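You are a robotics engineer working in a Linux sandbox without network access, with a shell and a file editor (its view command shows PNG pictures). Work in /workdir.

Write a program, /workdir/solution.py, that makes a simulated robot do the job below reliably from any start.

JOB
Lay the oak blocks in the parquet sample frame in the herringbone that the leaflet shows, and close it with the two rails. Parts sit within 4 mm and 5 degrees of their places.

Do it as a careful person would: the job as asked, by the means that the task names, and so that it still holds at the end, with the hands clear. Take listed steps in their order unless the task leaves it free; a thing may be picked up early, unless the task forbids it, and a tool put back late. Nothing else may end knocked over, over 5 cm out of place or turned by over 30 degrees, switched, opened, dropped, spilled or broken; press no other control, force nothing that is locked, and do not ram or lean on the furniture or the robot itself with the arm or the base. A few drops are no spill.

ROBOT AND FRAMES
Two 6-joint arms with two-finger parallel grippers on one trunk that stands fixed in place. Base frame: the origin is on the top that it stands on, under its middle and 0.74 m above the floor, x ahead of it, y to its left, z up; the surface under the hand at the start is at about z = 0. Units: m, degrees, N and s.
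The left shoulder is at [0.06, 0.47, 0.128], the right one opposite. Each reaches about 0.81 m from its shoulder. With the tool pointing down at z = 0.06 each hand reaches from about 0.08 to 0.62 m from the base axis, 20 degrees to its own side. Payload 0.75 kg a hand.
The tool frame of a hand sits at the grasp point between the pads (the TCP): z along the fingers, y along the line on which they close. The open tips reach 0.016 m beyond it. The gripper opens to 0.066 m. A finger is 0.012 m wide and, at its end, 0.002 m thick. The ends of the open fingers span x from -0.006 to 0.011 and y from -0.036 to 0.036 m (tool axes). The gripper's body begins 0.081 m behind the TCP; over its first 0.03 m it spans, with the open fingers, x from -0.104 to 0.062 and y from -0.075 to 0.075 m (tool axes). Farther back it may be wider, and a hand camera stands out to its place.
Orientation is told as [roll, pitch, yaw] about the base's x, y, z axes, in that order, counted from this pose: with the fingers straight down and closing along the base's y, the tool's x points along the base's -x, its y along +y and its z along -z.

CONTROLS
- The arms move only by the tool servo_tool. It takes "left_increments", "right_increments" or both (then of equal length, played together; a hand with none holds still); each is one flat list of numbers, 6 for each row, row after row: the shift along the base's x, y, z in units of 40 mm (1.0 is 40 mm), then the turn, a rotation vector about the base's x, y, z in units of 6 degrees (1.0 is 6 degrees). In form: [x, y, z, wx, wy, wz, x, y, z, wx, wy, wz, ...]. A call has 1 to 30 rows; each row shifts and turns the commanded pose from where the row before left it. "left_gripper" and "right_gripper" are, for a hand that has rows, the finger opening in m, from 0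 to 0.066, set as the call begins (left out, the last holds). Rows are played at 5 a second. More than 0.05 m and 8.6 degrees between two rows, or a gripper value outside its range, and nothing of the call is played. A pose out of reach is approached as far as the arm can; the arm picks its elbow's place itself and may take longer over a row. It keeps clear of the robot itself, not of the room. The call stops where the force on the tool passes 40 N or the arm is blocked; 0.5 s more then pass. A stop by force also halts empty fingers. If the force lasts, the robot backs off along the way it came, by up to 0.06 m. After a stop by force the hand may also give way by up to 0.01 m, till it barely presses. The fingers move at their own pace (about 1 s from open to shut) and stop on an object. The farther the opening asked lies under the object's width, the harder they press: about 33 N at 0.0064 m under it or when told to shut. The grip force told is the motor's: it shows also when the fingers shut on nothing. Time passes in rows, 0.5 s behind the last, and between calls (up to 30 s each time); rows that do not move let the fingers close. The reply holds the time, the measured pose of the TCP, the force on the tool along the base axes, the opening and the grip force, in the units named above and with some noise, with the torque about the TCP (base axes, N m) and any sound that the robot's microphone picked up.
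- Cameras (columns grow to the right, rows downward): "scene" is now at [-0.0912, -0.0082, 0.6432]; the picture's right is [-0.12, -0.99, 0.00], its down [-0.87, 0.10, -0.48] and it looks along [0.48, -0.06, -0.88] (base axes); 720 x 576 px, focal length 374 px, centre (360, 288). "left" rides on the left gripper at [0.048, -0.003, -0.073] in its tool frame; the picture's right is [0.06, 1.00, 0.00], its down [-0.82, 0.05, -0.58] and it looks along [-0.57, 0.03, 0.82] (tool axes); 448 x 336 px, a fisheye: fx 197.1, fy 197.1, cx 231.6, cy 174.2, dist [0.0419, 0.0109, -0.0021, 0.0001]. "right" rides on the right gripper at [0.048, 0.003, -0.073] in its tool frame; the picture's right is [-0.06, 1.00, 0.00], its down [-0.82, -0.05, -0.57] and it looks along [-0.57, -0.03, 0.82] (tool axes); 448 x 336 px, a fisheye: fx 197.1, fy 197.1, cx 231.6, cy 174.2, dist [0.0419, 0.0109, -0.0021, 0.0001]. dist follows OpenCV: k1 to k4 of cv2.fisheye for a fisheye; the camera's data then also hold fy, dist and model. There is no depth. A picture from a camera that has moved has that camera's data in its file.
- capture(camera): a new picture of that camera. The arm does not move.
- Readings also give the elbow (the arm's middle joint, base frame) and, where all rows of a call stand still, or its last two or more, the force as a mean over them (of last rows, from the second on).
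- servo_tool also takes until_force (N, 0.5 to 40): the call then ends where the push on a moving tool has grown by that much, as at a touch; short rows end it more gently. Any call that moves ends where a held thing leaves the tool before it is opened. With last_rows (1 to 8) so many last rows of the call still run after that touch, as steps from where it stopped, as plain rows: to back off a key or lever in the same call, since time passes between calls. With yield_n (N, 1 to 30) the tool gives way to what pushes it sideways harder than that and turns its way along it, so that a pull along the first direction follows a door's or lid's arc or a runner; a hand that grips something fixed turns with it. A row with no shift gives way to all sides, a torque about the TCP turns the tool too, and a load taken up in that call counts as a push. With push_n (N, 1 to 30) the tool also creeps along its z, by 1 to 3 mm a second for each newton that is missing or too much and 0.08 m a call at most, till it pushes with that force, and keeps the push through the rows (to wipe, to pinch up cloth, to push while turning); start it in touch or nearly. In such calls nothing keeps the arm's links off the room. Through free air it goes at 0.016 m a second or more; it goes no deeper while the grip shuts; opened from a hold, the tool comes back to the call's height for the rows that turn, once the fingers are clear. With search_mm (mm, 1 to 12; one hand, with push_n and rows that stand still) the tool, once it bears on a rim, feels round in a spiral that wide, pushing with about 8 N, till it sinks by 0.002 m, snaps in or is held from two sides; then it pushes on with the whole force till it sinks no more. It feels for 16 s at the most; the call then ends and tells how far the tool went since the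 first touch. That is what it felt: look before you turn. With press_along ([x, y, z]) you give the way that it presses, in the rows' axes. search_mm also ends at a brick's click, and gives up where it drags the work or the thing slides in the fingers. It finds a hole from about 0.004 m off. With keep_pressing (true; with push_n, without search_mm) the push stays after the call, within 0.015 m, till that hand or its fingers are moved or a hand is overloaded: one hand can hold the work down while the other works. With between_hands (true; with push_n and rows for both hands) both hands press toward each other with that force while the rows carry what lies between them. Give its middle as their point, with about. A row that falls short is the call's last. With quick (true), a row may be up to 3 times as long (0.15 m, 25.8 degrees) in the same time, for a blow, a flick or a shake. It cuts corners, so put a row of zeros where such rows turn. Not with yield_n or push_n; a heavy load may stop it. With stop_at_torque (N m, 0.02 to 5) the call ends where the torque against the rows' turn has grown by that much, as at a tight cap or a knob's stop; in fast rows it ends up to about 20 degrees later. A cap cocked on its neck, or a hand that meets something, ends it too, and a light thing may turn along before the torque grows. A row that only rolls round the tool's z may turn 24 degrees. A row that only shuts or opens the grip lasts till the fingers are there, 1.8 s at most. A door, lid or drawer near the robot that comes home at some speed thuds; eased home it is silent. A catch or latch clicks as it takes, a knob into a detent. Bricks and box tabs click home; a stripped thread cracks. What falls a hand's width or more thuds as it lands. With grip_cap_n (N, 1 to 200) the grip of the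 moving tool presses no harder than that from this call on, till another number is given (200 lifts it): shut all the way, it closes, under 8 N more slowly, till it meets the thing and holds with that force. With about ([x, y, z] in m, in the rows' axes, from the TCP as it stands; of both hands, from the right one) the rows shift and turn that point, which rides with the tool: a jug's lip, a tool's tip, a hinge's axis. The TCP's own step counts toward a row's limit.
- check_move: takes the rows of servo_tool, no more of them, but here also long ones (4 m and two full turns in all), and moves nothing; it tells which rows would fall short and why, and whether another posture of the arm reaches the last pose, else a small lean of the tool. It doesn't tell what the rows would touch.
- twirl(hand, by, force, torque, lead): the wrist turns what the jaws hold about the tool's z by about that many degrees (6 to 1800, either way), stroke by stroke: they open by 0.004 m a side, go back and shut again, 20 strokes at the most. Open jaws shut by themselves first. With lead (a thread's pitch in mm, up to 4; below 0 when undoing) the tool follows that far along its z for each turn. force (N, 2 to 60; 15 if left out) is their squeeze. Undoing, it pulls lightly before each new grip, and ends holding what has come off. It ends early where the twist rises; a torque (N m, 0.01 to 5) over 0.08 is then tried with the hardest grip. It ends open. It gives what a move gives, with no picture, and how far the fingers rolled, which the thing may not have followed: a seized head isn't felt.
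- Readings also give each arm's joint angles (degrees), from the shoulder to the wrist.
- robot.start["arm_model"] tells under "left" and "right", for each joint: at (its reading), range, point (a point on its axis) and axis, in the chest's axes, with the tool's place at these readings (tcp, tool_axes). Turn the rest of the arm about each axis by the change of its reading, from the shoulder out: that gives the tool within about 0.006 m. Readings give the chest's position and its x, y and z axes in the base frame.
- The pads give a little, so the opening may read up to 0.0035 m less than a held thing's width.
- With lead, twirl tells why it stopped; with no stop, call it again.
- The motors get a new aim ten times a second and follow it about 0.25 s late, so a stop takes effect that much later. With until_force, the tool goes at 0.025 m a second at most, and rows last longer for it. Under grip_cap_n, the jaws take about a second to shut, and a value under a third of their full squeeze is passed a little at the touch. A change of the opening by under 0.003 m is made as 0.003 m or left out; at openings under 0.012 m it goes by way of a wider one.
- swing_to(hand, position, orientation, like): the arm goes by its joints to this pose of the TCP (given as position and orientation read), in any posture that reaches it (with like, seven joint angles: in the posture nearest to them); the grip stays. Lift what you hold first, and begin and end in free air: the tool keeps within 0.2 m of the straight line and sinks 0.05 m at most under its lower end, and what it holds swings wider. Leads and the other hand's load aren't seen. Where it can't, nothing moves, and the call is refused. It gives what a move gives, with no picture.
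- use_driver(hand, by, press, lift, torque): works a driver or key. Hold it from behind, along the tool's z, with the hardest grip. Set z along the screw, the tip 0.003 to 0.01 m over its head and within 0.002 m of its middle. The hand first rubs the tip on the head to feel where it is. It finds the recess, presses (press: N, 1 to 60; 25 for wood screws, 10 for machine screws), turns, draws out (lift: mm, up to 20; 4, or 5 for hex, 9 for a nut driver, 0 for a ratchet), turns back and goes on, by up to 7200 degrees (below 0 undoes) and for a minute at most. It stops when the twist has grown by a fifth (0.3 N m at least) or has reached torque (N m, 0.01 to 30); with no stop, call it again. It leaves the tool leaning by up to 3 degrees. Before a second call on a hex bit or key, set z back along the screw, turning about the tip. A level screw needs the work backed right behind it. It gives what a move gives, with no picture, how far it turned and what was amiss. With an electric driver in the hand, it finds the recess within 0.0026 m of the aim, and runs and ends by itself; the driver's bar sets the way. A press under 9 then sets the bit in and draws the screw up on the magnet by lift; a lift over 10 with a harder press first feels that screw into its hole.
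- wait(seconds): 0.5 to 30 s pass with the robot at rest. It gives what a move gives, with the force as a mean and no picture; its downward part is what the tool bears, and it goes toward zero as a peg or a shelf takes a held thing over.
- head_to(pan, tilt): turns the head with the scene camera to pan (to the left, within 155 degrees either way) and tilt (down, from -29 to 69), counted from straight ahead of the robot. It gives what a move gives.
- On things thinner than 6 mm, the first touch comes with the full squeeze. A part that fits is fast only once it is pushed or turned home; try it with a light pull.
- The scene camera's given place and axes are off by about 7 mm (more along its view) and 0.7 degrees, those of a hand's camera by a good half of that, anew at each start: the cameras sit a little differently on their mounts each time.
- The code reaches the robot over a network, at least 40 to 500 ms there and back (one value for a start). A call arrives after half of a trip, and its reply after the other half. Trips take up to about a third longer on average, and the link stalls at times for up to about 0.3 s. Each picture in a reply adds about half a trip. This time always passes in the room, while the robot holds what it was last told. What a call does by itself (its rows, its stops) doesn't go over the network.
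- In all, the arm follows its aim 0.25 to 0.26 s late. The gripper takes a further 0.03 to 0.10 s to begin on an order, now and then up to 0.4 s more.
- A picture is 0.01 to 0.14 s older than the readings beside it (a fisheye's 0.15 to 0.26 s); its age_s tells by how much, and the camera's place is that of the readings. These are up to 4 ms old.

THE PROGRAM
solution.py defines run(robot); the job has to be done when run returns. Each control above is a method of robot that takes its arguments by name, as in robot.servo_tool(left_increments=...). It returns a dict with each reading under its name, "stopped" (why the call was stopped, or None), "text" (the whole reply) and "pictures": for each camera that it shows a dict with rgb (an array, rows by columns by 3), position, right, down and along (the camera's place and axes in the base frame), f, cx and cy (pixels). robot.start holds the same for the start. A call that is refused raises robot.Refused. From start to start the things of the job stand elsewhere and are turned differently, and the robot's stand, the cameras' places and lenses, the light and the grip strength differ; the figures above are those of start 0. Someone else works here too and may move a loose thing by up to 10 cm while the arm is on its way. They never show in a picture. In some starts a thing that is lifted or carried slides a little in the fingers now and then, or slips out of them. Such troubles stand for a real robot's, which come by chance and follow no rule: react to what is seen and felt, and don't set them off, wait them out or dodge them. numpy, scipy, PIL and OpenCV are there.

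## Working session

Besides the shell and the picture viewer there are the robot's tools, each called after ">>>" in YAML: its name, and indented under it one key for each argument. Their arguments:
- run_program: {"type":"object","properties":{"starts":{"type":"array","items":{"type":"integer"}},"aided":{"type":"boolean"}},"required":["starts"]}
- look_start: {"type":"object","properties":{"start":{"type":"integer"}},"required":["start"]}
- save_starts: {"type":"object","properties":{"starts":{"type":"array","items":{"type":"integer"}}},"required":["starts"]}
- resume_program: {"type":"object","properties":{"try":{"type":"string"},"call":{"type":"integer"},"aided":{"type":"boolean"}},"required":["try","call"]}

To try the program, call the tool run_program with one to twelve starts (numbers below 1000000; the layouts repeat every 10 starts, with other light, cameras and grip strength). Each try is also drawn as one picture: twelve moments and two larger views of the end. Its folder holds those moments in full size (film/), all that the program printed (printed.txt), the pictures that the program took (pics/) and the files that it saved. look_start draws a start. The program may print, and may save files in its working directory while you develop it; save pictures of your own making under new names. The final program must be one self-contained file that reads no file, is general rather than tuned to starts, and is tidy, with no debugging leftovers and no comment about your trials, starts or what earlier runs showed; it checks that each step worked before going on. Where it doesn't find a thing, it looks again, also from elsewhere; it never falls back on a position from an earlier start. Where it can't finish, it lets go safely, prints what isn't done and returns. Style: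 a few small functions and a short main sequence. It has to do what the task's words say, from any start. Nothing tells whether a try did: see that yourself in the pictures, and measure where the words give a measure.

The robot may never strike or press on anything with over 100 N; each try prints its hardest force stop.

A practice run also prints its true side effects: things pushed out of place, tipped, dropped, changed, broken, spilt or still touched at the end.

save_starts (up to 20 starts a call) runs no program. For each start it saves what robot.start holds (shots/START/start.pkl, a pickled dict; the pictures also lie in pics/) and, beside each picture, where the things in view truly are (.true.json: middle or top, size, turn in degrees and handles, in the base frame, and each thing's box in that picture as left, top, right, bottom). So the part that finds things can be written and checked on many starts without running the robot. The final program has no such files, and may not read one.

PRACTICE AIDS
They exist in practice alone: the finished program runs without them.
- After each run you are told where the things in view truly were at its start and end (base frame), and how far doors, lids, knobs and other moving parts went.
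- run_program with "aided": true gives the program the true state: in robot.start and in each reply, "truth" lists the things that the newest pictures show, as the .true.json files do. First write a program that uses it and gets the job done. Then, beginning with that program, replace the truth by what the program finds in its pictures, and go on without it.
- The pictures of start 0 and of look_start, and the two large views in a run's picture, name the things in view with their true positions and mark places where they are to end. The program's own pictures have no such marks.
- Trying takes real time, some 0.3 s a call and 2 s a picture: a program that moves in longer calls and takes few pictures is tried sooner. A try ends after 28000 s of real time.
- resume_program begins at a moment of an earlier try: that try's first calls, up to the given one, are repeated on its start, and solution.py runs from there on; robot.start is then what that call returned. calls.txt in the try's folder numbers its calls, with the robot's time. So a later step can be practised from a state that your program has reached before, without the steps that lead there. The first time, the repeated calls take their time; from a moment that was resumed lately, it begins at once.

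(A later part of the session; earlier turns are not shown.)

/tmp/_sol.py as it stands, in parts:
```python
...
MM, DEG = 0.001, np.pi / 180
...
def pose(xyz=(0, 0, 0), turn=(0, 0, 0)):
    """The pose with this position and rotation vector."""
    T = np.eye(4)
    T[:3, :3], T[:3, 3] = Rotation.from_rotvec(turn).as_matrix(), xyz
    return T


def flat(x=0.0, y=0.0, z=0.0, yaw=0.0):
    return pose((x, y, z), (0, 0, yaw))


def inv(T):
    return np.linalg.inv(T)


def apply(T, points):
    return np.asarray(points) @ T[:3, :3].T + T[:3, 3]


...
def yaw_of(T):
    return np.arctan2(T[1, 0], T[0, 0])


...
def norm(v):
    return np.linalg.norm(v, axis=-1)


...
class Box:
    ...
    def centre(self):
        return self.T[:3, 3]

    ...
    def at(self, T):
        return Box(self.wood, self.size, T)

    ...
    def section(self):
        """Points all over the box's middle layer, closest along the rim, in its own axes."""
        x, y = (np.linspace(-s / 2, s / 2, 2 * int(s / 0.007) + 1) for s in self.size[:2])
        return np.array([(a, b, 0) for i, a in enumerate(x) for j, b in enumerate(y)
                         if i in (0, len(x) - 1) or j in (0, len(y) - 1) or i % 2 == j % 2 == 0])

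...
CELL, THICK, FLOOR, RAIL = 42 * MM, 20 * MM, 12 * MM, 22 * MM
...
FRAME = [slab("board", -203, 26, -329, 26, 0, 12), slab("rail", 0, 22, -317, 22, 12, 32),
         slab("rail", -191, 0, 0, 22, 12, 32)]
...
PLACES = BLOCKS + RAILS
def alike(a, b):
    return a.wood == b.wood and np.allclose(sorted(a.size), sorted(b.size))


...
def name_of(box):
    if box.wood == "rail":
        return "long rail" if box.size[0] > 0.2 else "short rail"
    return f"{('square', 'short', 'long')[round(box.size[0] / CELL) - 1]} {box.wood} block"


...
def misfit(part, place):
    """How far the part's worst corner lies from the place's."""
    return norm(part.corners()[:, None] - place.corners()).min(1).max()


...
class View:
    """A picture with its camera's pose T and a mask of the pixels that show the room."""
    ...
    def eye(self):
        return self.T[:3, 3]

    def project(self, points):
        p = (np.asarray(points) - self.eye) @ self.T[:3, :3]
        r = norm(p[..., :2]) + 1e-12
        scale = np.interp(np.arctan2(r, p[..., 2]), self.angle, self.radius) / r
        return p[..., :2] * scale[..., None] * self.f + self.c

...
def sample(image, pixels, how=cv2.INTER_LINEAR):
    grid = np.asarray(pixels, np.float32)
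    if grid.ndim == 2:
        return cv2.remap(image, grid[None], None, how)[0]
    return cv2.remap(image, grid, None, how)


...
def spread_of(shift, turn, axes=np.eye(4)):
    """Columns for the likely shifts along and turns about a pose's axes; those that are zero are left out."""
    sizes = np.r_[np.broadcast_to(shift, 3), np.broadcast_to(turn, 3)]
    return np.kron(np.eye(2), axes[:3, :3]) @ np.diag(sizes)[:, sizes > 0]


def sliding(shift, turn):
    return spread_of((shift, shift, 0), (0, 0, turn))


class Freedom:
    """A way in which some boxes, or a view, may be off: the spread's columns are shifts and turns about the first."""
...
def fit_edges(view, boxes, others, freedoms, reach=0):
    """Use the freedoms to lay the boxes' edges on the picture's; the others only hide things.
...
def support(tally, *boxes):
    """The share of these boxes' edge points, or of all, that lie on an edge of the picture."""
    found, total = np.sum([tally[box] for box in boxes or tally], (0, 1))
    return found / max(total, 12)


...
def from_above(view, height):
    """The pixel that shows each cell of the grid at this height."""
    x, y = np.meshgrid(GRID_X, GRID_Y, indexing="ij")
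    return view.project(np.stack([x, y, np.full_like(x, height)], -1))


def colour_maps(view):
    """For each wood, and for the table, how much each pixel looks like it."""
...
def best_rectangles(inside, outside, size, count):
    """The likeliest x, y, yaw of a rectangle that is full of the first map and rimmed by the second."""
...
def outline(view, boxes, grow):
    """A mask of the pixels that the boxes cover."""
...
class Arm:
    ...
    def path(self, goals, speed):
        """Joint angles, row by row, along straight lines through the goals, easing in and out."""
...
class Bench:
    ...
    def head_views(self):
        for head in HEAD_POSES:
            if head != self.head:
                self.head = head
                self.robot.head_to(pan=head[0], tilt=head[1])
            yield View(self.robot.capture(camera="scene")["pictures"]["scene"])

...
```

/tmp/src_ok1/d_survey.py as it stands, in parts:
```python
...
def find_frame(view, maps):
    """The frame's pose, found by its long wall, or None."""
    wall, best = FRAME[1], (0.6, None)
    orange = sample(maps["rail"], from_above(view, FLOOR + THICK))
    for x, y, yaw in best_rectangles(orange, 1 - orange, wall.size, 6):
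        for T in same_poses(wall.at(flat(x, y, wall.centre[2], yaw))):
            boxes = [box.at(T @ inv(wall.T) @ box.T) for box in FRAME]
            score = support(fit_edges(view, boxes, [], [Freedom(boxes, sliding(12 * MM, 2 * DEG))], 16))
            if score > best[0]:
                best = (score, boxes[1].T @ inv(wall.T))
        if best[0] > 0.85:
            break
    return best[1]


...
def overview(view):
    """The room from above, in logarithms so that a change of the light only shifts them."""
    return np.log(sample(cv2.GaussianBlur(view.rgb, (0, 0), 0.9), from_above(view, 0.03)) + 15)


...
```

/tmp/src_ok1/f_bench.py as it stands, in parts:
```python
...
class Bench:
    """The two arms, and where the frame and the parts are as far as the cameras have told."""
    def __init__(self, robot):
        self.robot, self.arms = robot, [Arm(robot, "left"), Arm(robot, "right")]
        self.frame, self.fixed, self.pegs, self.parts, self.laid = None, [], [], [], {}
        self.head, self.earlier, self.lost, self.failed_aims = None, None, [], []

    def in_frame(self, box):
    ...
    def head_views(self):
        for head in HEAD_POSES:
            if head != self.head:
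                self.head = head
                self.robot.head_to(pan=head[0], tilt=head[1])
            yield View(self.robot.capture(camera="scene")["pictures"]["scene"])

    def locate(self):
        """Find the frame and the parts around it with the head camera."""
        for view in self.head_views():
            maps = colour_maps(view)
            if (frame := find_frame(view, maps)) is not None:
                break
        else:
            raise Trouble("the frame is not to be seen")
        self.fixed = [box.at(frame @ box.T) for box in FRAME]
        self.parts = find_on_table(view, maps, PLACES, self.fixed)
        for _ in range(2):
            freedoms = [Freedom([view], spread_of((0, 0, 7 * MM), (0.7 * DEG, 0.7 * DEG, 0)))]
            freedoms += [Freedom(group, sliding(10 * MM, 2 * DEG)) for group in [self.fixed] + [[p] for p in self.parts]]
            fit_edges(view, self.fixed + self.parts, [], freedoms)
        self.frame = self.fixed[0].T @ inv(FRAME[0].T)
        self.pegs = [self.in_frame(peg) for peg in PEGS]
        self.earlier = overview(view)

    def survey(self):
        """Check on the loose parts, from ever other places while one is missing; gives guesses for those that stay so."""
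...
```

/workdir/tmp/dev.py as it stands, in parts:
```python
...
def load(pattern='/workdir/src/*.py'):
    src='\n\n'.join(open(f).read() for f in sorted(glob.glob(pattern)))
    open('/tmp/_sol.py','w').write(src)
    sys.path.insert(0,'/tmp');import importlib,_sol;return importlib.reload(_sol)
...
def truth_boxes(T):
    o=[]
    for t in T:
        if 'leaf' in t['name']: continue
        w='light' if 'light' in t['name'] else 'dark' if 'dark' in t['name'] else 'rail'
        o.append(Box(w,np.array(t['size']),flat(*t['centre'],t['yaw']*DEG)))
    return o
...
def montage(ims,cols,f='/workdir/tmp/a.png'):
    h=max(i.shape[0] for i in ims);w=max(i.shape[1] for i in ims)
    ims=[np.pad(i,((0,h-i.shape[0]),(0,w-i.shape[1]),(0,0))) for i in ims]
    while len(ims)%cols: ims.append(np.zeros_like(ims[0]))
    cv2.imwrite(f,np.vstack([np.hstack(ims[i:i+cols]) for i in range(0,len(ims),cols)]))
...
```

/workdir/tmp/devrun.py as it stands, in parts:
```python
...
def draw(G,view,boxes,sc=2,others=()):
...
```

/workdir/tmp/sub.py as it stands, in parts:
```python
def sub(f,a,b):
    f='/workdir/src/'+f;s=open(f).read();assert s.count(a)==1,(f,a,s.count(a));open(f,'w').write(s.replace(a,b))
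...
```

```bash
cd /workdir && cat tmp/sub.py; python - <<'E'
import sys; sys.path.insert(0,'tmp')
from sub import *
sub('src/d_survey.py','''    """The frame's pose, found by its long wall, or None."""''','''    """The frame's pose, found by its long wall, or None; it is too high or low by as much as the camera's place is."""''')
sub('src/d_survey.py','''            score = support(fit_edges(view, boxes, [], [Freedom(boxes, sliding(12 * MM, 2 * DEG))], 16))
''','''            score = support(fit_edges(view, boxes, [], [Freedom(boxes, spread_of(12 * MM, (0, 0, 2 * DEG)))], 21))
''')
sub('src/f_bench.py','''            yield View(self.robot.capture(camera="scene")["pictures"]["scene"])
''','''            view = View(self.robot.capture(camera="scene")["pictures"]["scene"])
            view.T = view.T @ self.head_error
            yield view
''')
sub('src/f_bench.py','''        self.head, self.earlier, self.lost, self.failed_aims = None, None, [], []
''','''        self.head, self.head_error, self.earlier, self.lost, self.failed_aims = None, np.eye(4), None, [], []
''')
sub('src/f_bench.py','''        self.fixed = [box.at(frame @ box.T) for box in FRAME]
        self.parts''','''        given, to_table = view.T, pose(-view.T[:3, 2] * frame[2, 3] / view.T[2, 2])
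        view.T, self.fixed = to_table @ given, [box.at(to_table @ frame @ box.T) for box in FRAME]
        self.parts''')
sub('src/f_bench.py','''            freedoms = [Freedom([view], spread_of((0, 0, 7 * MM), (0.7 * DEG, 0.7 * DEG, 0)))]
''','''            freedoms = [Freedom([view], spread_of((0, 0, 7 * MM), (0.5 * DEG, 0.5 * DEG, 0)))]
''')
sub('src/f_bench.py','''        self.earlier = overview(view)
''','''        self.head_error, self.earlier = inv(given) @ view.T, overview(view)
''')
sub('src/f_bench.py','''"""Find the frame and the parts around it with the head camera."""''','''"""Find the frame and the parts around it with the head camera, and how far that camera's given place is off."""''')
E
cat > tmp/t_survey.py <<'E'
import sys; sys.path.insert(0,'tmp')
from dev import *
import json,time
class Fake:
    def __init__(s,d): s.start=d
    def head_to(s,**k): pass
    def capture(s,camera): return s.start
    def servo_tool(s,**k): return dict(s.start,stopped=None,text='')
for i in map(int,sys.argv[1:]):
    d=pickle.load(open(f'shots/{i}/start.pkl','rb'));TB=truth_boxes(json.load(open(f'shots/{i}/pics/000_scene.true.json'))['things'])
    b=Bench(Fake(d));t=time.time()
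    try: b.locate()
    except Trouble as e: print(i,'FAIL',e);continue
    t1=time.time()-t;parts=b.parts;n=len(parts)
    pr=[(p,min([x for x in TB if alike(x,p)] or TB,key=lambda x:norm(x.centre-p.centre))) for p in parts]
    A=np.array([p.centre[0]+1j*p.centre[1] for p,x in pr]);Bt=np.array([x.centre[0]+1j*x.centre[1] for p,x in pr]);r=((Bt-Bt.mean())*np.conj(A-A.mean())).sum();r/=abs(r)
    e=np.abs((A-A.mean())*r+Bt.mean()-Bt);F=b.frame;f=(F[0,3]+1j*F[1,3]-A.mean())*r+Bt.mean()
    before=list(parts);g=b.survey() if n==14 else []
    print(i,n,'of',len(TB),'kept',sum(p in before for p in b.parts),'err max %.1f med %.1f'%(e.max()*1e3,np.median(e)*1e3),'shift %.1f rot %.2f'%(abs(A.mean()-Bt.mean())*1e3,np.angle(r)/DEG),'frame',np.round(f*1000,1),'%.1f'%((yaw_of(F)+np.angle(r))/DEG),'t %.1f'%t1,[name_of(x) for x in TB if all(x is not q for p,q in pr)],flush=True)
E
export OMP_NUM_THREADS=1 OPENBLAS_NUM_THREADS=1
python tmp/t_survey.py $(seq 0 19) $(seq 100 129) > /tmp/s1.txt 2>&1 & sleep 2; python tmp/t_survey.py $(seq 130 179) > /tmp/s2.txt 2>&1; wait; cat /tmp/s1.txt /tmp/s2.txt
```

```text
def sub(f,a,b):
    f='/workdir/src/'+f;s=open(f).read();assert s.count(a)==1,(f,a,s.count(a));open(f,'w').write(s.replace(a,b))
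def between(f,a,b,new):
    f='/workdir/src/'+f;s=open(f).read();i=s.index(a);j=s.index(b,i) if b else len(s);open(f,'w').write(s[:i]+new+s[j:])
0 14 of 14 kept 14 err max 1.5 med 0.7 shift 6.8 rot -0.50 frame (404.2+58.4j) 0.1 t 1.4 []
1 FAIL the frame is not to be seen
2 14 of 14 kept 14 err max 2.4 med 1.5 shift 1.8 rot -1.01 frame (404.5+157.6j) -0.0 t 1.5 []
3 14 of 14 kept 14 err max 2.3 med 1.3 shift 7.7 rot 0.01 frame (404.7+58.5j) 0.0 t 1.1 []
4 14 of 14 kept 14 err max 1.9 med 1.4 shift 4.7 rot -0.25 frame (404.3+157.3j) 0.0 t 1.2 []
5 14 of 14 kept 14 err max 2.5 med 1.3 shift 7.3 rot 0.20 frame (404.1+157.2j) 0.1 t 1.7 []
6 14 of 14 kept 14 err max 1.7 med 1.1 shift 4.2 rot 0.22 frame (404.3+157.2j) 0.1 t 1.1 []
7 14 of 14 kept 14 err max 3.4 med 2.2 shift 3.8 rot 0.27 frame (404.5+157.2j) 0.1 t 1.0 []
8 11 of 14 kept 11 err max 10.6 med 1.6 shift 1.7 rot 1.26 frame (406.3+157.4j) 0.7 t 1.0 ['square dark block', 'short dark block', 'long dark block']
9 14 of 14 kept 14 err max 1.5 med 0.9 shift 3.9 rot -0.14 frame (404.4+157.7j) 0.1 t 1.4 []
10 13 of 14 kept 13 err max 3.3 med 2.0 shift 10.6 rot 0.18 frame (405+57.6j) 0.1 t 1.3 ['square dark block']
11 13 of 14 kept 13 err max 2.6 med 1.7 shift 4.2 rot 0.71 frame (404.8+157.4j) 0.0 t 1.0 ['square dark block']
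12 14 of 14 kept 14 err max 1.6 med 0.9 shift 10.5 rot 0.42 frame (404.2+157.9j) 0.1 t 1.5 []
13 14 of 14 kept 14 err max 2.0 med 1.2 shift 9.8 rot -0.10 frame (404.6+57j) 0.0 t 1.4 []
14 14 of 14 kept 14 err max 3.2 med 1.9 shift 1.8 rot -0.40 frame (404.8+157.8j) 0.0 t 1.4 []
15 14 of 14 kept 14 err max 1.9 med 1.3 shift 8.8 rot 0.46 frame (404.3+157.2j) -0.0 t 1.5 []
16 14 of 14 kept 14 err max 1.4 med 1.0 shift 1.3 rot -0.02 frame (404.4+157.6j) 0.0 t 1.2 []
17 14 of 14 kept 14 err max 3.1 med 1.5 shift 7.8 rot -0.15 frame (404.2+158.4j) 0.1 t 1.4 []
18 FAIL the frame is not to be seen
19 14 of 14 kept 14 err max 3.3 med 2.1 shift 11.2 rot 0.22 frame (404.7+157.2j) 0.1 t 1.4 []
100 13 of 14 kept 13 err max 1.3 med 0.8 shift 2.9 rot 0.27 frame (404.5+58.1j) 0.1 t 1.0 ['square dark block']
101 13 of 14 kept 13 err max 3.1 med 1.9 shift 4.3 rot 0.38 frame (404.5+156.8j) 0.0 t 1.3 ['square dark block']
102 14 of 14 kept 14 err max 2.3 med 1.1 shift 7.6 rot -0.72 frame (404.7+158.3j) 0.0 t 1.1 []
103 14 of 14 kept 14 err max 2.6 med 1.1 shift 10.9 rot 0.71 frame (404.7+58.5j) 0.0 t 1.0 []
104 FAIL the frame is not to be seen
105 13 of 13 kept 13 err max 4.5 med 1.8 shift 13.8 rot 0.13 frame (404.3+156.7j) 0.1 t 1.2 []
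106 14 of 14 kept 14 err max 2.5 med 2.1 shift 5.4 rot -0.38 frame (404.8+158j) 0.0 t 1.4 []
107 14 of 14 kept 14 err max 2.7 med 1.8 shift 5.1 rot 0.47 frame (404.8+157.7j) -0.0 t 1.1 []
108 14 of 14 kept 14 err max 3.3 med 1.8 shift 6.6 rot 1.52 frame (404.1+156.4j) 0.2 t 1.2 []
109 14 of 14 kept 14 err max 1.6 med 0.9 shift 9.3 rot -0.30 frame (404.5+157.8j) 0.0 t 1.5 []
110 13 of 14 kept 13 err max 2.0 med 1.1 shift 6.1 rot -0.02 frame (404.6+57.6j) 0.1 t 1.0 ['long light block']
111 14 of 14 kept 14 err max 3.0 med 1.8 shift 3.4 rot 0.74 frame (404.7+157.1j) 0.0 t 1.4 []
112 14 of 14 kept 14 err max 2.0 med 1.2 shift 9.7 rot -0.20 frame (404.4+158j) -0.0 t 1.0 []
113 14 of 14 kept 14 err max 2.5 med 1.1 shift 4.1 rot -0.10 frame (404.5+57.3j) 0.1 t 1.4 []
114 13 of 14 kept 13 err max 2.0 med 1.4 shift 7.0 rot -0.23 frame (404.4+157.7j) 0.0 t 1.4 ['short rail']
115 14 of 14 kept 14 err max 2.9 med 1.9 shift 9.3 rot 0.38 frame (404.3+157j) 0.1 t 1.5 []
116 14 of 14 kept 14 err max 1.6 med 1.0 shift 5.7 rot 0.61 frame (404.4+157.4j) 0.0 t 1.4 []
117 14 of 14 kept 14 err max 1.7 med 1.2 shift 3.8 rot 0.01 frame (404.3+157.8j) -0.0 t 1.4 []
118 13 of 14 kept 13 err max 17.4 med 2.5 shift 10.1 rot -0.11 frame (405.7+157.4j) 0.3 t 1.1 ['square dark block']
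119 13 of 14 kept 13 err max 1.8 med 1.3 shift 5.7 rot 0.14 frame (404.6+157.2j) 0.1 t 1.4 ['long dark block']
120 14 of 14 kept 14 err max 1.6 med 1.2 shift 18.5 rot 0.55 frame (404.2+58.5j) 0.0 t 1.4 []
121 14 of 14 kept 14 err max 2.4 med 1.3 shift 4.7 rot -0.38 frame (404.4+157.5j) -0.0 t 1.4 []
122 FAIL the frame is not to be seen
123 FAIL the frame is not to be seen
124 14 of 14 kept 14 err max 4.0 med 1.5 shift 9.2 rot -0.50 frame (404+156.6j) 0.1 t 1.5 []
125 14 of 14 kept 14 err max 2.2 med 1.3 shift 2.9 rot -0.44 frame (404.3+158j) -0.0 t 1.6 []
126 14 of 14 kept 14 err max 2.7 med 1.7 shift 4.6 rot 0.56 frame (404.8+156.8j) 0.0 t 1.0 []
127 14 of 14 kept 14 err max 2.2 med 1.5 shift 6.1 rot -0.05 frame (404.4+157.5j) 0.0 t 1.0 []
128 14 of 14 kept 14 err max 2.3 med 1.2 shift 1.9 rot -0.67 frame (404.4+158.5j) 0.0 t 1.0 []
129 14 of 14 kept 14 err max 3.6 med 1.8 shift 5.8 rot 0.04 frame (404.7+157.3j) 0.1 t 1.3 []
130 14 of 14 kept 14 err max 2.3 med 1.3 shift 1.8 rot 0.34 frame (404.4+57.9j) 0.1 t 1.6 []
131 14 of 14 kept 14 err max 3.0 med 1.7 shift 9.8 rot 0.10 frame (404.7+156.9j) 0.1 t 1.2 []
132 13 of 14 kept 13 err max 3.3 med 1.6 shift 11.6 rot -0.25 frame (404.2+156.7j) 0.1 t 1.3 ['short rail']
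133 14 of 14 kept 14 err max 3.0 med 1.3 shift 4.1 rot 0.46 frame (404.8+57.4j) 0.1 t 1.4 []
134 14 of 14 kept 14 err max 2.0 med 1.4 shift 1.9 rot 0.00 frame (404.6+158.1j) -0.0 t 1.0 []
135 12 of 13 kept 12 err max 15.8 med 3.6 shift 3.2 rot 0.49 frame (405.5+157.5j) 0.5 t 1.0 ['short dark block']
136 FAIL the frame is not to be seen
137 14 of 14 kept 14 err max 1.6 med 1.3 shift 8.9 rot 0.58 frame (404.2+157.6j) 0.0 t 1.4 []
138 FAIL the frame is not to be seen
139 14 of 14 kept 14 err max 2.3 med 1.6 shift 6.2 rot 0.13 frame (404.5+157.7j) 0.1 t 1.4 []
140 11 of 14 kept 11 err max 1.5 med 1.1 shift 9.0 rot 0.50 frame (404.4+58j) 0.0 t 1.3 ['long light block', 'square dark block', 'short dark block']
141 13 of 14 kept 13 err max 3.9 med 1.8 shift 16.6 rot -0.22 frame (404.5+156.2j) 0.1 t 1.0 ['square dark block']
142 14 of 14 kept 14 err max 2.1 med 1.2 shift 6.0 rot 0.06 frame (404.2+158j) 0.0 t 1.1 []
143 14 of 14 kept 14 err max 2.1 med 1.3 shift 11.4 rot -0.97 frame (404.5+58.4j) 0.1 t 1.1 []
144 13 of 14 kept 13 err max 3.2 med 1.4 shift 3.1 rot 0.28 frame (404.6+157j) 0.0 t 1.4 ['square dark block']
145 14 of 14 kept 14 err max 2.9 med 1.8 shift 1.2 rot -0.78 frame (404.6+158.8j) 0.0 t 1.3 []
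146 14 of 14 kept 14 err max 2.4 med 1.5 shift 7.2 rot -0.02 frame (404.7+157j) 0.0 t 1.0 []
147 14 of 14 kept 14 err max 1.7 med 1.2 shift 5.5 rot -0.02 frame (404.2+157.3j) 0.0 t 1.4 []
148 14 of 14 kept 14 err max 2.4 med 1.2 shift 11.7 rot -0.35 frame (404.6+158.8j) 0.1 t 1.3 []
149 14 of 14 kept 14 err max 2.3 med 1.3 shift 13.0 rot -0.13 frame (404.7+157.9j) -0.0 t 1.4 []
150 14 of 14 kept 14 err max 1.3 med 0.5 shift 15.3 rot -0.03 frame (404.2+58.2j) 0.0 t 1.4 []
151 14 of 14 kept 14 err max 2.9 med 1.6 shift 10.3 rot -0.02 frame (404.7+156.9j) -0.0 t 1.4 []
152 14 of 14 kept 14 err max 1.7 med 1.2 shift 16.9 rot -0.15 frame (404.1+157.7j) 0.1 t 1.2 []
153 13 of 14 kept 13 err max 2.1 med 1.2 shift 5.1 rot 0.27 frame (404.2+59.1j) 0.1 t 1.4 ['long light block']
154 12 of 14 kept 12 err max 2.1 med 1.0 shift 1.3 rot -0.39 frame (404.3+157.8j) 0.1 t 1.0 ['square dark block', 'short dark block']
155 14 of 14 kept 14 err max 2.8 med 1.6 shift 11.3 rot 0.01 frame (404.3+156.8j) 0.1 t 1.7 []
156 14 of 14 kept 14 err max 2.1 med 1.4 shift 4.8 rot 0.23 frame (404.4+157.4j) 0.0 t 1.4 []
157 14 of 14 kept 14 err max 1.9 med 1.3 shift 7.0 rot 0.22 frame (404.2+157.3j) 0.1 t 1.5 []
158 14 of 14 kept 14 err max 2.1 med 1.5 shift 2.5 rot 0.48 frame (404.4+157.7j) 0.0 t 1.4 []
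159 14 of 14 kept 14 err max 1.8 med 1.2 shift 9.8 rot 0.90 frame (404.7+157.7j) 0.0 t 1.4 []
160 10 of 14 kept 10 err max 2.6 med 1.5 shift 15.4 rot 0.83 frame (404.6+57.2j) 0.0 t 1.2 ['long light block', 'long light block', 'square dark block', 'short dark block']
161 13 of 14 kept 13 err max 2.1 med 1.4 shift 7.4 rot 0.32 frame (404.5+157j) 0.0 t 1.3 ['square dark block']
162 14 of 14 kept 14 err max 2.2 med 1.2 shift 5.8 rot -0.12 frame (404.6+158.1j) -0.0 t 1.4 []
163 14 of 14 kept 14 err max 1.5 med 0.6 shift 18.3 rot -0.19 frame (404.5+57.5j) 0.0 t 1.4 []
164 14 of 14 kept 14 err max 2.6 med 1.9 shift 2.6 rot 0.60 frame (404.8+157.5j) 0.0 t 1.4 []
165 14 of 14 kept 14 err max 1.7 med 1.1 shift 8.8 rot -0.53 frame (404.4+157.8j) -0.0 t 1.2 []
166 14 of 14 kept 14 err max 2.0 med 1.4 shift 9.3 rot 0.26 frame (404.5+157.3j) 0.0 t 1.0 []
167 14 of 14 kept 14 err max 2.0 med 1.4 shift 3.7 rot -0.12 frame (404.6+157.6j) 0.0 t 1.3 []
168 FAIL the frame is not to be seen
169 14 of 14 kept 14 err max 2.5 med 1.2 shift 10.0 rot -0.27 frame (404.7+158.7j) -0.0 t 1.0 []
170 13 of 14 kept 13 err max 1.7 med 0.8 shift 4.0 rot -0.69 frame (404.5+58.3j) -0.0 t 1.4 ['long light block']
171 14 of 14 kept 14 err max 2.7 med 1.6 shift 3.2 rot 0.00 frame (404.8+157.5j) -0.0 t 1.3 []
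172 12 of 14 kept 12 err max 2.0 med 1.4 shift 10.6 rot 0.02 frame (404.5+158j) 0.0 t 1.3 ['long light block', 'short rail']
173 14 of 14 kept 14 err max 1.4 med 0.9 shift 8.9 rot 0.39 frame (404.5+57.9j) 0.0 t 1.1 []
174 14 of 14 kept 14 err max 2.4 med 1.5 shift 5.9 rot -0.18 frame (404.3+157.3j) 0.1 t 1.2 []
175 13 of 13 kept 13 err max 1.9 med 1.5 shift 10.3 rot 0.28 frame (404.6+157.7j) 0.1 t 1.0 []
176 14 of 14 kept 14 err max 2.0 med 1.1 shift 14.8 rot 0.48 frame (404.4+157.5j) 0.0 t 1.5 []
177 14 of 14 kept 14 err max 3.1 med 1.9 shift 9.2 rot -0.25 frame (404.4+157.2j) 0.1 t 1.3 []
178 14 of 14 kept 14 err max 2.5 med 1.6 shift 2.7 rot 0.03 frame (404.4+157.4j) 0.0 t 1.0 []
179 13 of 14 kept 13 err max 1.8 med 1.3 shift 8.9 rot 0.01 frame (404.4+157.2j) 0.1 t 1.4 ['long dark block']Traceback (most recent call last):
  File "<stdin>", line 3, in <module>
  File "/workdir/tmp/sub.py", line 2, in sub
    f='/workdir/src/'+f;s=open(f).read();assert s.count(a)==1,(f,a,s.count(a));open(f,'w').write(s.replace(a,b))
                          ~~~~^^^
FileNotFoundError: [Errno 2] No such file or directory: '/workdir/src/src/d_survey.py'
```

```bash
cd /workdir && python - <<'E'
import sys; sys.path.insert(0,'tmp')
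from sub import *
sub('d_survey.py','''    """The frame's pose, found by its long wall, or None."""''','''    """The frame's pose, found by its long wall, or None; it is too high or low by as much as the camera's place is."""''')
sub('d_survey.py','''            score = support(fit_edges(view, boxes, [], [Freedom(boxes, sliding(12 * MM, 2 * DEG))], 16))
''','''            score = support(fit_edges(view, boxes, [], [Freedom(boxes, spread_of(12 * MM, (0, 0, 2 * DEG)))], 21))
''')
sub('f_bench.py','''            yield View(self.robot.capture(camera="scene")["pictures"]["scene"])
''','''            view = View(self.robot.capture(camera="scene")["pictures"]["scene"])
            view.T = view.T @ self.head_error
            yield view
''')
sub('f_bench.py','''        self.head, self.earlier, self.lost, self.failed_aims = None, None, [], []
''','''        self.head, self.head_error, self.earlier, self.lost, self.failed_aims = None, np.eye(4), None, [], []
''')
sub('f_bench.py','''        self.fixed = [box.at(frame @ box.T) for box in FRAME]
        self.parts''','''        given, to_table = view.T, pose(-view.T[:3, 2] * frame[2, 3] / view.T[2, 2])
        view.T, self.fixed = to_table @ given, [box.at(to_table @ frame @ box.T) for box in FRAME]
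        self.parts''')
sub('f_bench.py','''            freedoms = [Freedom([view], spread_of((0, 0, 7 * MM), (0.7 * DEG, 0.7 * DEG, 0)))]
''','''            freedoms = [Freedom([view], spread_of((0, 0, 7 * MM), (0.5 * DEG, 0.5 * DEG, 0)))]
''')
sub('f_bench.py','''        self.earlier = overview(view)
''','''        self.head_error, self.earlier = inv(given) @ view.T, overview(view)
''')
sub('f_bench.py','''"""Find the frame and the parts around it with the head camera."""''','''"""Find the frame and the parts around it with the head camera, and how far that camera's given place is off."""''')
E
cat > tmp/survey_all.sh <<'E'
export OMP_NUM_THREADS=1 OPENBLAS_NUM_THREADS=1
cd /workdir
python tmp/t_survey.py $(seq 0 19) $(seq 100 129) > /tmp/s1.txt 2>&1 & sleep 2; python tmp/t_survey.py $(seq 130 179) > /tmp/s2.txt 2>&1; wait
cat /tmp/s1.txt /tmp/s2.txt | awk '!/14 of 14 kept 14/ || $9>3.5 || $13>17'
E
bash tmp/survey_all.sh
```

```text
8 11 of 14 kept 11 err max 10.4 med 1.6 shift 2.3 rot 1.26 frame (406.4+157.5j) 0.7 t 1.0 ['square dark block', 'short dark block', 'long dark block']
10 13 of 14 kept 13 err max 3.2 med 1.7 shift 14.8 rot 0.19 frame (405+57.5j) 0.1 t 1.0 ['square dark block']
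11 13 of 14 kept 13 err max 2.7 med 1.7 shift 2.6 rot 0.72 frame (404.8+157.4j) 0.0 t 1.0 ['square dark block']
100 13 of 14 kept 13 err max 1.3 med 0.8 shift 2.4 rot 0.27 frame (404.5+58.1j) 0.1 t 1.0 ['square dark block']
101 13 of 14 kept 13 err max 3.0 med 1.8 shift 9.4 rot 0.41 frame (404.5+156.7j) 0.1 t 1.1 ['square dark block']
103 14 of 14 kept 14 err max 9.6 med 1.3 shift 12.7 rot 0.77 frame (405.3+58.6j) 0.1 t 0.9 []
105 13 of 13 kept 13 err max 4.6 med 1.8 shift 13.5 rot 0.14 frame (404.3+156.7j) 0.2 t 1.0 []
110 13 of 14 kept 13 err max 2.2 med 1.2 shift 5.9 rot -0.02 frame (404.6+57.6j) 0.1 t 1.0 ['long light block']
118 13 of 14 kept 13 err max 17.4 med 2.6 shift 10.7 rot -0.10 frame (405.7+157.4j) 0.3 t 1.2 ['square dark block']
119 13 of 14 kept 13 err max 1.8 med 1.3 shift 5.0 rot 0.15 frame (404.6+157.2j) 0.1 t 1.2 ['long dark block']
120 14 of 14 kept 14 err max 1.6 med 1.2 shift 18.3 rot 0.55 frame (404.2+58.5j) 0.0 t 1.0 []
122 13 of 14 kept 13 err max 2.0 med 1.5 shift 0.6 rot 0.16 frame (404.1+157.3j) 0.0 t 1.0 ['long light block']
124 14 of 14 kept 14 err max 3.8 med 1.5 shift 12.6 rot -0.51 frame (404+156.7j) 0.1 t 1.3 []
135 12 of 13 kept 12 err max 15.8 med 3.3 shift 6.3 rot 0.47 frame (405.5+157.6j) 0.5 t 1.0 ['short dark block']
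138 12 of 14 kept 12 err max 14.4 med 2.5 shift 13.2 rot 1.21 frame (405.7+156.6j) 0.4 t 1.5 ['square dark block', 'short dark block']
140 12 of 14 kept 12 err max 1.6 med 1.1 shift 12.1 rot 0.49 frame (404.5+58j) 0.0 t 1.0 ['square dark block', 'short dark block']
141 13 of 14 kept 13 err max 4.0 med 1.9 shift 18.3 rot -0.20 frame (404.4+156.2j) 0.1 t 1.0 ['square dark block']
144 13 of 14 kept 13 err max 3.3 med 1.5 shift 11.8 rot 0.28 frame (404.6+157j) 0.0 t 1.0 ['square dark block']
152 14 of 14 kept 14 err max 1.7 med 1.2 shift 17.3 rot -0.15 frame (404.1+157.7j) 0.1 t 1.2 []
153 13 of 14 kept 13 err max 2.2 med 1.2 shift 6.6 rot 0.26 frame (404.2+59.2j) 0.1 t 1.3 ['long light block']
154 12 of 14 kept 12 err max 2.2 med 1.1 shift 0.9 rot -0.40 frame (404.3+157.8j) 0.1 t 1.0 ['square dark block', 'short dark block']
160 12 of 14 kept 12 err max 16.8 med 2.4 shift 2.1 rot 1.09 frame (405.7+57.2j) 0.3 t 1.0 ['long light block', 'square dark block']
161 13 of 14 kept 13 err max 2.2 med 1.3 shift 10.3 rot 0.29 frame (404.5+157.2j) 0.0 t 1.0 ['square dark block']
168 11 of 14 kept 11 err max 17.6 med 2.2 shift 4.2 rot 1.21 frame (408.2+158j) 0.9 t 1.5 ['square dark block', 'short dark block', 'long dark block']
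172 13 of 14 kept 13 err max 2.1 med 1.2 shift 3.9 rot 0.01 frame (404.3+158.1j) 0.1 t 1.2 ['long light block']
175 13 of 13 kept 13 err max 1.9 med 1.4 shift 9.2 rot 0.28 frame (404.6+157.7j) 0.1 t 1.1 []
```

```bash
cd /workdir && cat > /tmp/t2.py <<'E'
import sys; sys.path.insert(0,'tmp')
sys.argv,ids=sys.argv[:1],sys.argv[1:]
from t_survey import *
ims=[]
for i in ids:
    d=pickle.load(open(f'shots/{i}/start.pkl','rb'));b=Bench(Fake(d));b.locate();v=next(b.head_views())
    im=draw(v,b.fixed+b.parts,2);px=v.project([[.6,.62,0],[.6,-.65,0],[.1,.6,0],[.1,-.6,0]])*2
    x0,y0=np.maximum(px.min(0).astype(int),0);x1,y1=px.max(0).astype(int)
    im=im[y0:y1,x0:x1];im=cv2.resize(im,(800,330));cv2.putText(im,i,(5,20),0,.7,(0,255,255),2);ims.append(im)
montage(ims,2)
E
python /tmp/t2.py 103 118 135 160 110 119 122 153 172 144
```

```text
(no output)
```

View /workdir/tmp/a.png

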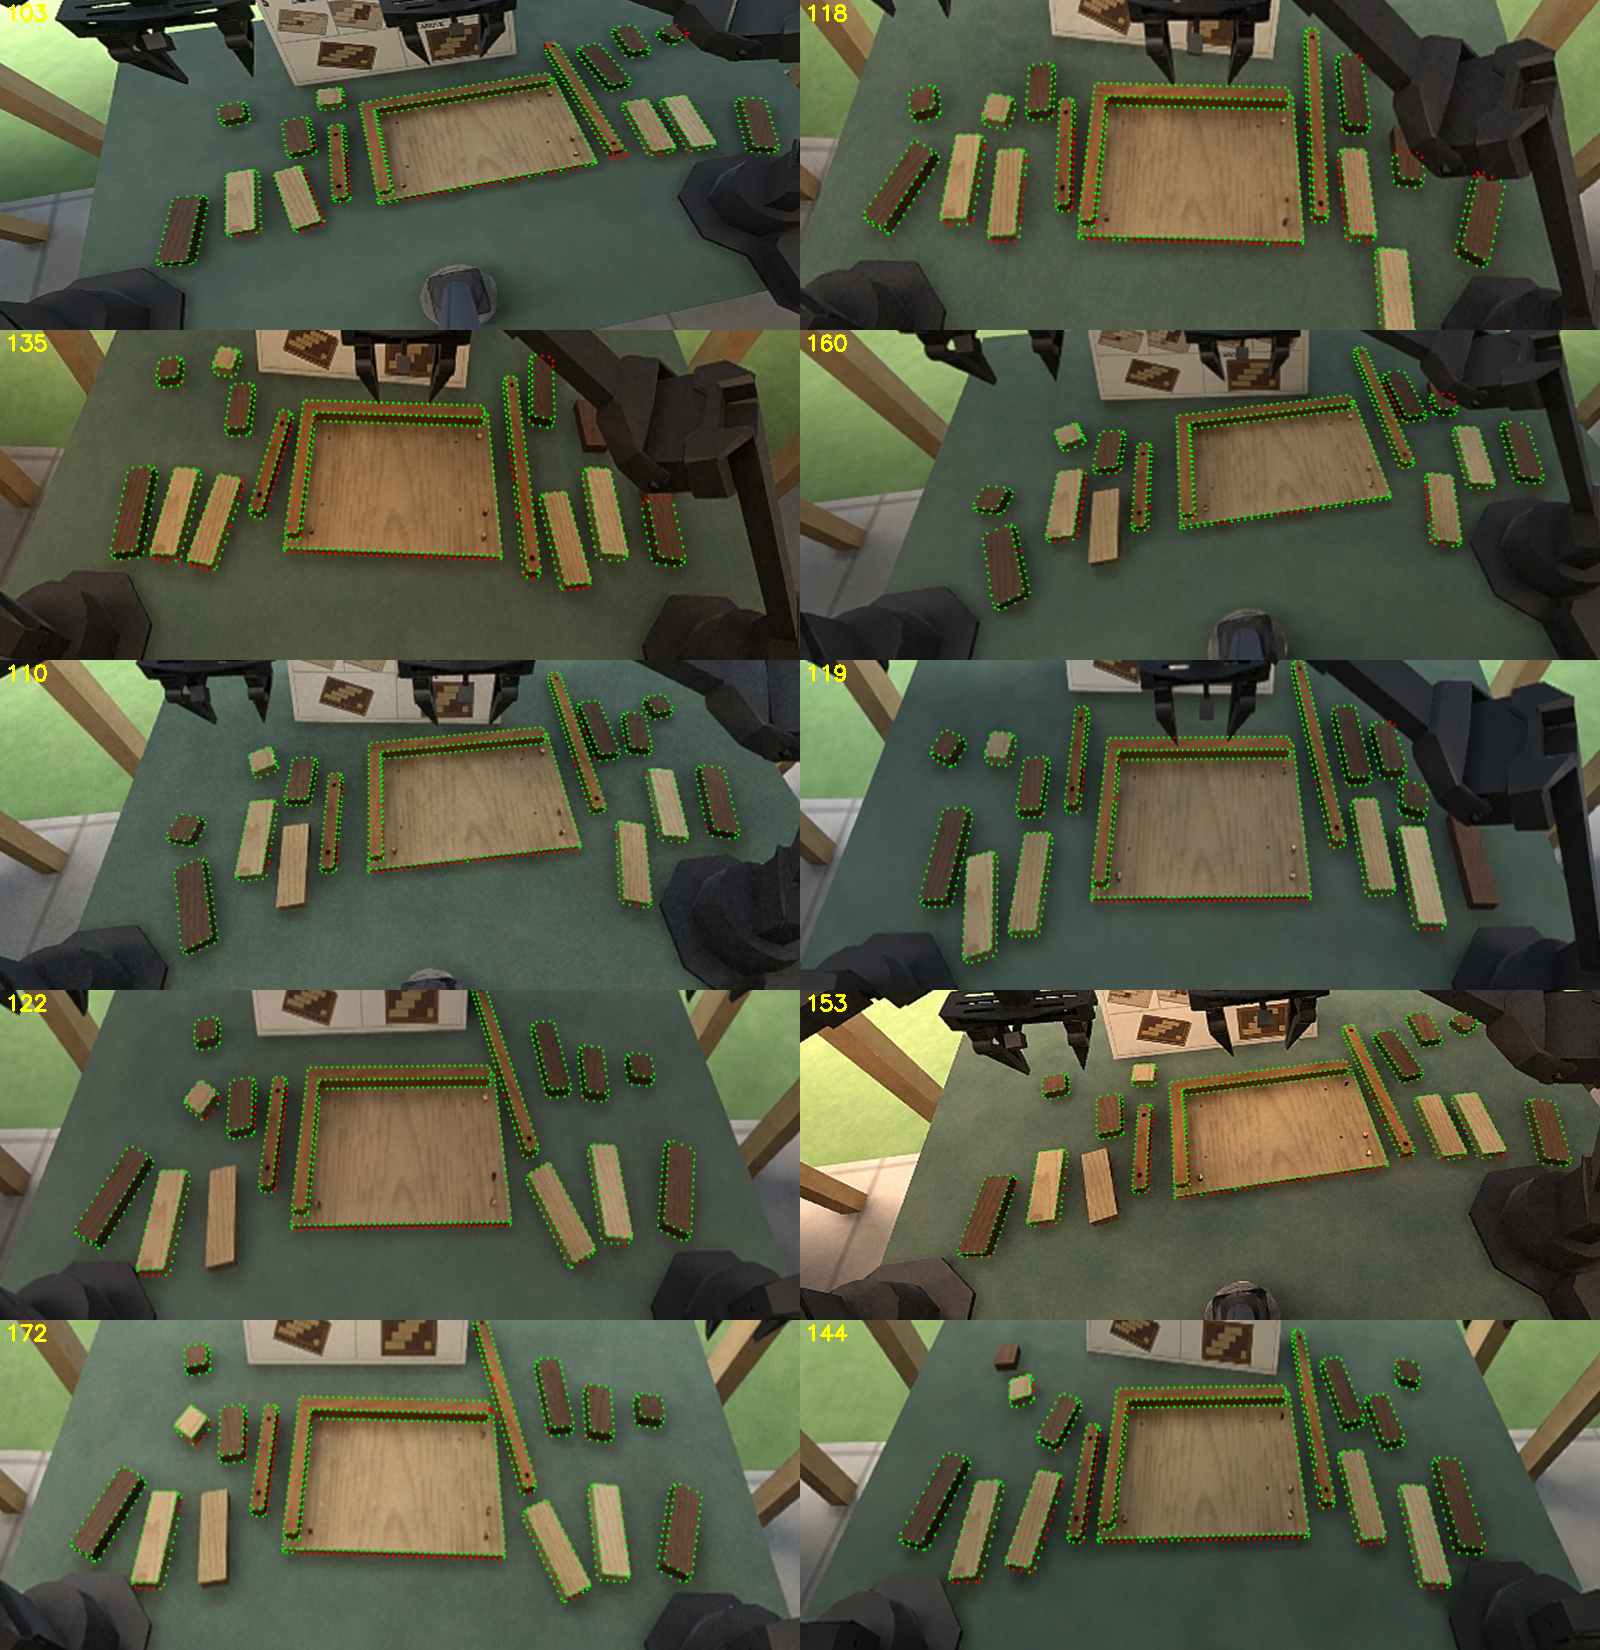

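```bash
cd /workdir && cat > tmp/t_cand.py <<'E'
import sys; sys.path.insert(0,'tmp')
sys.argv,ids=sys.argv[:1],sys.argv[1:]
from t_survey import *
out=[]
for i in ids[1:]:
    d=pickle.load(open(f'shots/{i}/start.pkl','rb'));b=Bench(Fake(d));b.locate();view=next(b.head_views());maps=colour_maps(view)
    TB=truth_boxes(json.load(open(f'shots/{i}/pics/000_scene.true.json'))['things'])
    F=flat(.4045,.1575 if b.frame[1,3]>.11 else .0575);TB=[x.at(b.frame@inv(F)@x.T) for x in TB]
    above=from_above(view,THICK)
    bulky = cv2.morphologyEx(np.uint8(sample(maps["table"], above) < 0.5), cv2.MORPH_OPEN,cv2.getStructuringElement(cv2.MORPH_ELLIPSE, (61, 61)))
    done=[]
    for kind in sorted(PLACES, key=lambda box: (("light", "rail", "dark").index(box.wood), -box.size[0])):
        if any(alike(kind,k) for k in done): continue
        near=lambda x:min(b.parts,key=lambda p:norm(p.centre-x.centre))
        known=b.fixed+[near(x) if norm(near(x).centre-x.centre)<.01 else x for x in TB if any(x.wood==k.wood and abs(x.size[0]-k.size[0])<.003 for k in done)];done.append(kind)
        mine=[x for x in TB if x.wood==kind.wood and abs(x.size[0]-kind.size[0])<.003]
        own = sample(maps[kind.wood] * ~outline(view, known, 1), above) * (1 - bulky)
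        rim = (1 - sample(maps[kind.wood], above) + sample(maps["table"], above)) / 2
        for x, y, yaw in best_rectangles(np.float32(own), rim, kind.size, len(mine) + 3):
            box = kind.at(flat(x, y, THICK / 2, yaw))
            tally = fit_edges(view, [box], known, [Freedom([box], sliding(4 * MM, 5 * DEG))], 7)
            top=apply(box.T, box.section() * (0.9, 0.7, 0) + (0, 0, THICK / 2));px=view.project(top)
            fill=sample(maps[kind.wood],px).mean()
            ring=outline(view,[box],3)&~outline(view,[box],1);tab=maps['table'][ring].mean();same=maps[kind.wood][ring].mean()
            err=min([misfit(box,x) for x in mine]+[9])
            out.append((i,name_of(kind),err,support(tally),fill,tab,same,*tally[box].ravel(),*box.centre[:2]))
pickle.dump(out,open(ids[0],'wb'))
E
export OMP_NUM_THREADS=1 OPENBLAS_NUM_THREADS=1
python tmp/t_cand.py /tmp/c1.pkl $(seq 0 19) $(seq 100 129) & sleep 2; python tmp/t_cand.py /tmp/c2.pkl $(seq 130 179); wait
python - <<'E'
import pickle,numpy as np
np.set_printoptions(linewidth=200,suppress=True,precision=2)
C=pickle.load(open('/tmp/c1.pkl','rb'))+pickle.load(open('/tmp/c2.pkl','rb'))
for n in sorted({c[1] for c in C}):
    T=np.array([c[3:7] for c in C if c[1]==n and c[2]<.007]);F=np.array([c[3:7] for c in C if c[1]==n and c[2]>.02])
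    print(n,len(T),len(F),'\n  true pct0,2,50',*np.percentile(T,[0,2,50],axis=0))
    for c in sorted([c for c in C if c[1]==n and c[2]>.007],key=lambda c:-c[3]*c[4])[:4]: print('   false',c[0],np.array(c[2:]))
    for c in sorted([c for c in C if c[1]==n and c[2]<.007],key=lambda c:c[3]*c[4])[:2]: print('   TRUE ',c[0],np.array(c[2:]))
E
```

```text
long dark block 292 301 
  true pct0,2,50 [0.8  0.82 0.67 0.  ] [0.9  0.96 0.71 0.  ] [1. 1. 1. 0.]
   false 135 [ 0.02  0.64  0.88  0.79  0.04 26.   30.    2.   14.    0.47 -0.28]
   false 179 [ 0.02  0.65  0.86  0.83  0.03 35.   39.    1.   16.    0.24 -0.44]
   false 118 [ 0.03  0.68  0.81  0.72  0.13 24.   30.    6.   14.    0.41 -0.27]
   false 160 [ 0.02  0.65  0.85  0.85  0.13 26.   30.    2.   13.    0.17  0.34]
   TRUE  11 [ 0.    0.9   0.82  0.81  0.   25.   27.   13.   15.    0.26 -0.47]
   TRUE  160 [ 0.    0.8   0.99  0.67  0.24 20.   27.   12.   13.    0.42 -0.38]
long light block 400 287 
  true pct0,2,50 [0.68 0.99 0.77 0.  ] [0.72 1.   0.8  0.  ] [0.94 1.   0.99 0.  ]
   false 171 [ 0.02  0.65  0.86  0.74  0.13 27.   30.    1.   13.    0.28  0.37]
   false 133 [ 0.02  0.63  0.84  0.73  0.1  26.   29.    1.   14.    0.27 -0.45]
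   false 146 [ 0.02  0.64  0.81  0.83  0.13 33.   38.    3.   18.    0.19 -0.26]
   false 134 [ 0.02  0.62  0.83  0.85  0.11 28.   33.    1.   14.    0.28 -0.27]
   TRUE  122 [ 0.    0.68  1.    0.98  0.   26.   39.   12.   17.    0.21  0.3 ]
   TRUE  172 [ 0.    0.68  1.    1.    0.   24.   36.   12.   17.    0.22  0.29]
long rail 102 283 
  true pct0,2,50 [0.74 0.36 0.85 0.  ] [0.87 0.46 0.86 0.  ] [0.99 0.67 0.97 0.  ]
   false 4 [  0.03   0.84   0.84   0.88   0.01  95.   104.     2.    11.     0.37  -0.22]
   false 1 [  0.02   0.88   0.8    0.94   0.04 104.   110.     2.    10.     0.34  -0.2 ]
   false 1 [  0.02   0.83   0.85   0.92   0.02 102.   113.     1.    11.     0.29  -0.21]
   false 142 [  0.03   0.91   0.77   0.82   0.02  93.   101.     4.     6.     0.42  -0.2 ]
   TRUE  138 [ 0.    0.9   0.36  0.97  0.   73.   82.   11.   11.    0.38 -0.2 ]
   TRUE  129 [ 0.    0.99  0.43  0.99  0.   76.   76.   10.   11.    0.44 -0.21]
short dark block 192 295 
  true pct0,2,50 [0.86 0.84 0.8  0.  ] [0.9  0.98 0.84 0.  ] [1. 1. 1. 0.]
   false 133 [ 0.02  0.6   0.76  0.71  0.19 18.   21.    3.   14.    0.36  0.19]
   false 126 [ 0.34  0.47  0.97  0.44  0.41  9.   18.    6.   14.    0.32 -0.67]
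   false 7 [ 0.29  0.52  0.87  0.67  0.21 10.   15.    4.   12.    0.5  -0.61]
   false 175 [ 0.03  0.61  0.73  0.69  0.13 15.   18.    4.   13.    0.4  -0.37]
   TRUE  173 [ 0.    1.    0.84  1.    0.   18.   18.   13.   13.    0.49 -0.45]
   TRUE  10 [ 0.    0.91  0.94  0.8   0.01 16.   18.   13.   14.    0.4  -0.44]
short rail 116 247 
  true pct0,2,50 [0.64 0.42 0.88 0.  ] [0.71 0.5  0.9  0.  ] [0.8  0.69 0.99 0.  ]
   false 173 [ 0.02  0.77  0.76  0.84  0.03 42.   46.    2.   11.    0.31  0.13]
   false 160 [ 0.01  0.81  0.66  0.86  0.02 41.   42.    2.   11.    0.31  0.15]
   false 100 [ 0.01  0.79  0.68  0.91  0.02 48.   51.    1.   11.    0.31  0.14]
   false 170 [ 0.01  0.8   0.66  0.87  0.03 45.   48.    2.   11.    0.31  0.15]
   TRUE  172 [ 0.    0.74  0.45  0.99  0.   31.   46.   11.   11.    0.34  0.23]
   TRUE  171 [ 0.    0.82  0.42  1.    0.   35.   45.   11.   11.    0.23  0.22]
square dark block 182 312 
  true pct0,2,50 [0.76 0.81 0.7  0.  ] [0.91 0.88 0.81 0.  ] [1.   0.96 1.   0.  ]
   false 105 [ 0.01  1.    0.92  1.    0.    6.    6.   11.   11.    0.5   0.48]
   false 135 [ 1.16  0.42  1.    0.21  0.32  2.    7.    6.   12.    0.35 -0.68]
   false 126 [ 0.21  0.42  0.97  0.52  0.38  0.    9.   10.   15.    0.3  -0.64]
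   false 146 [ 0.32  0.5   0.78  0.31  0.49  0.    6.    9.   12.    0.61 -0.67]
   TRUE  103 [ 0.    0.76  0.81  0.72  0.07  5.    6.    8.   11.    0.49 -0.55]
   TRUE  150 [ 0.    0.86  0.91  0.7   0.07  6.    9.   13.   13.    0.48 -0.52]
square light block 100 300 
  true pct0,2,50 [0.77 0.92 0.79 0.  ] [0.83 0.93 0.89 0.  ] [0.96 0.98 0.99 0.  ]
   false 144 [ 0.09  0.81  0.86  0.93  0.02  6.    6.    7.   10.    0.53  0.43]
   false 173 [ 0.59  0.67  0.88  0.29  0.4   0.    6.   12.   12.    0.66  0.68]
   false 151 [ 1.07  0.61  0.91  0.14  0.37  0.    6.   11.   12.    0.61 -0.68]
   false 138 [ 0.49  0.62  0.8   0.33  0.1   2.    9.   13.   15.    0.53 -0.11]
   TRUE  155 [ 0.    0.77  1.    0.92  0.    6.    9.   11.   13.    0.52  0.36]
   TRUE  4 [ 0.    0.79  1.    0.96  0.   10.   12.   13.   17.    0.44  0.38]
```

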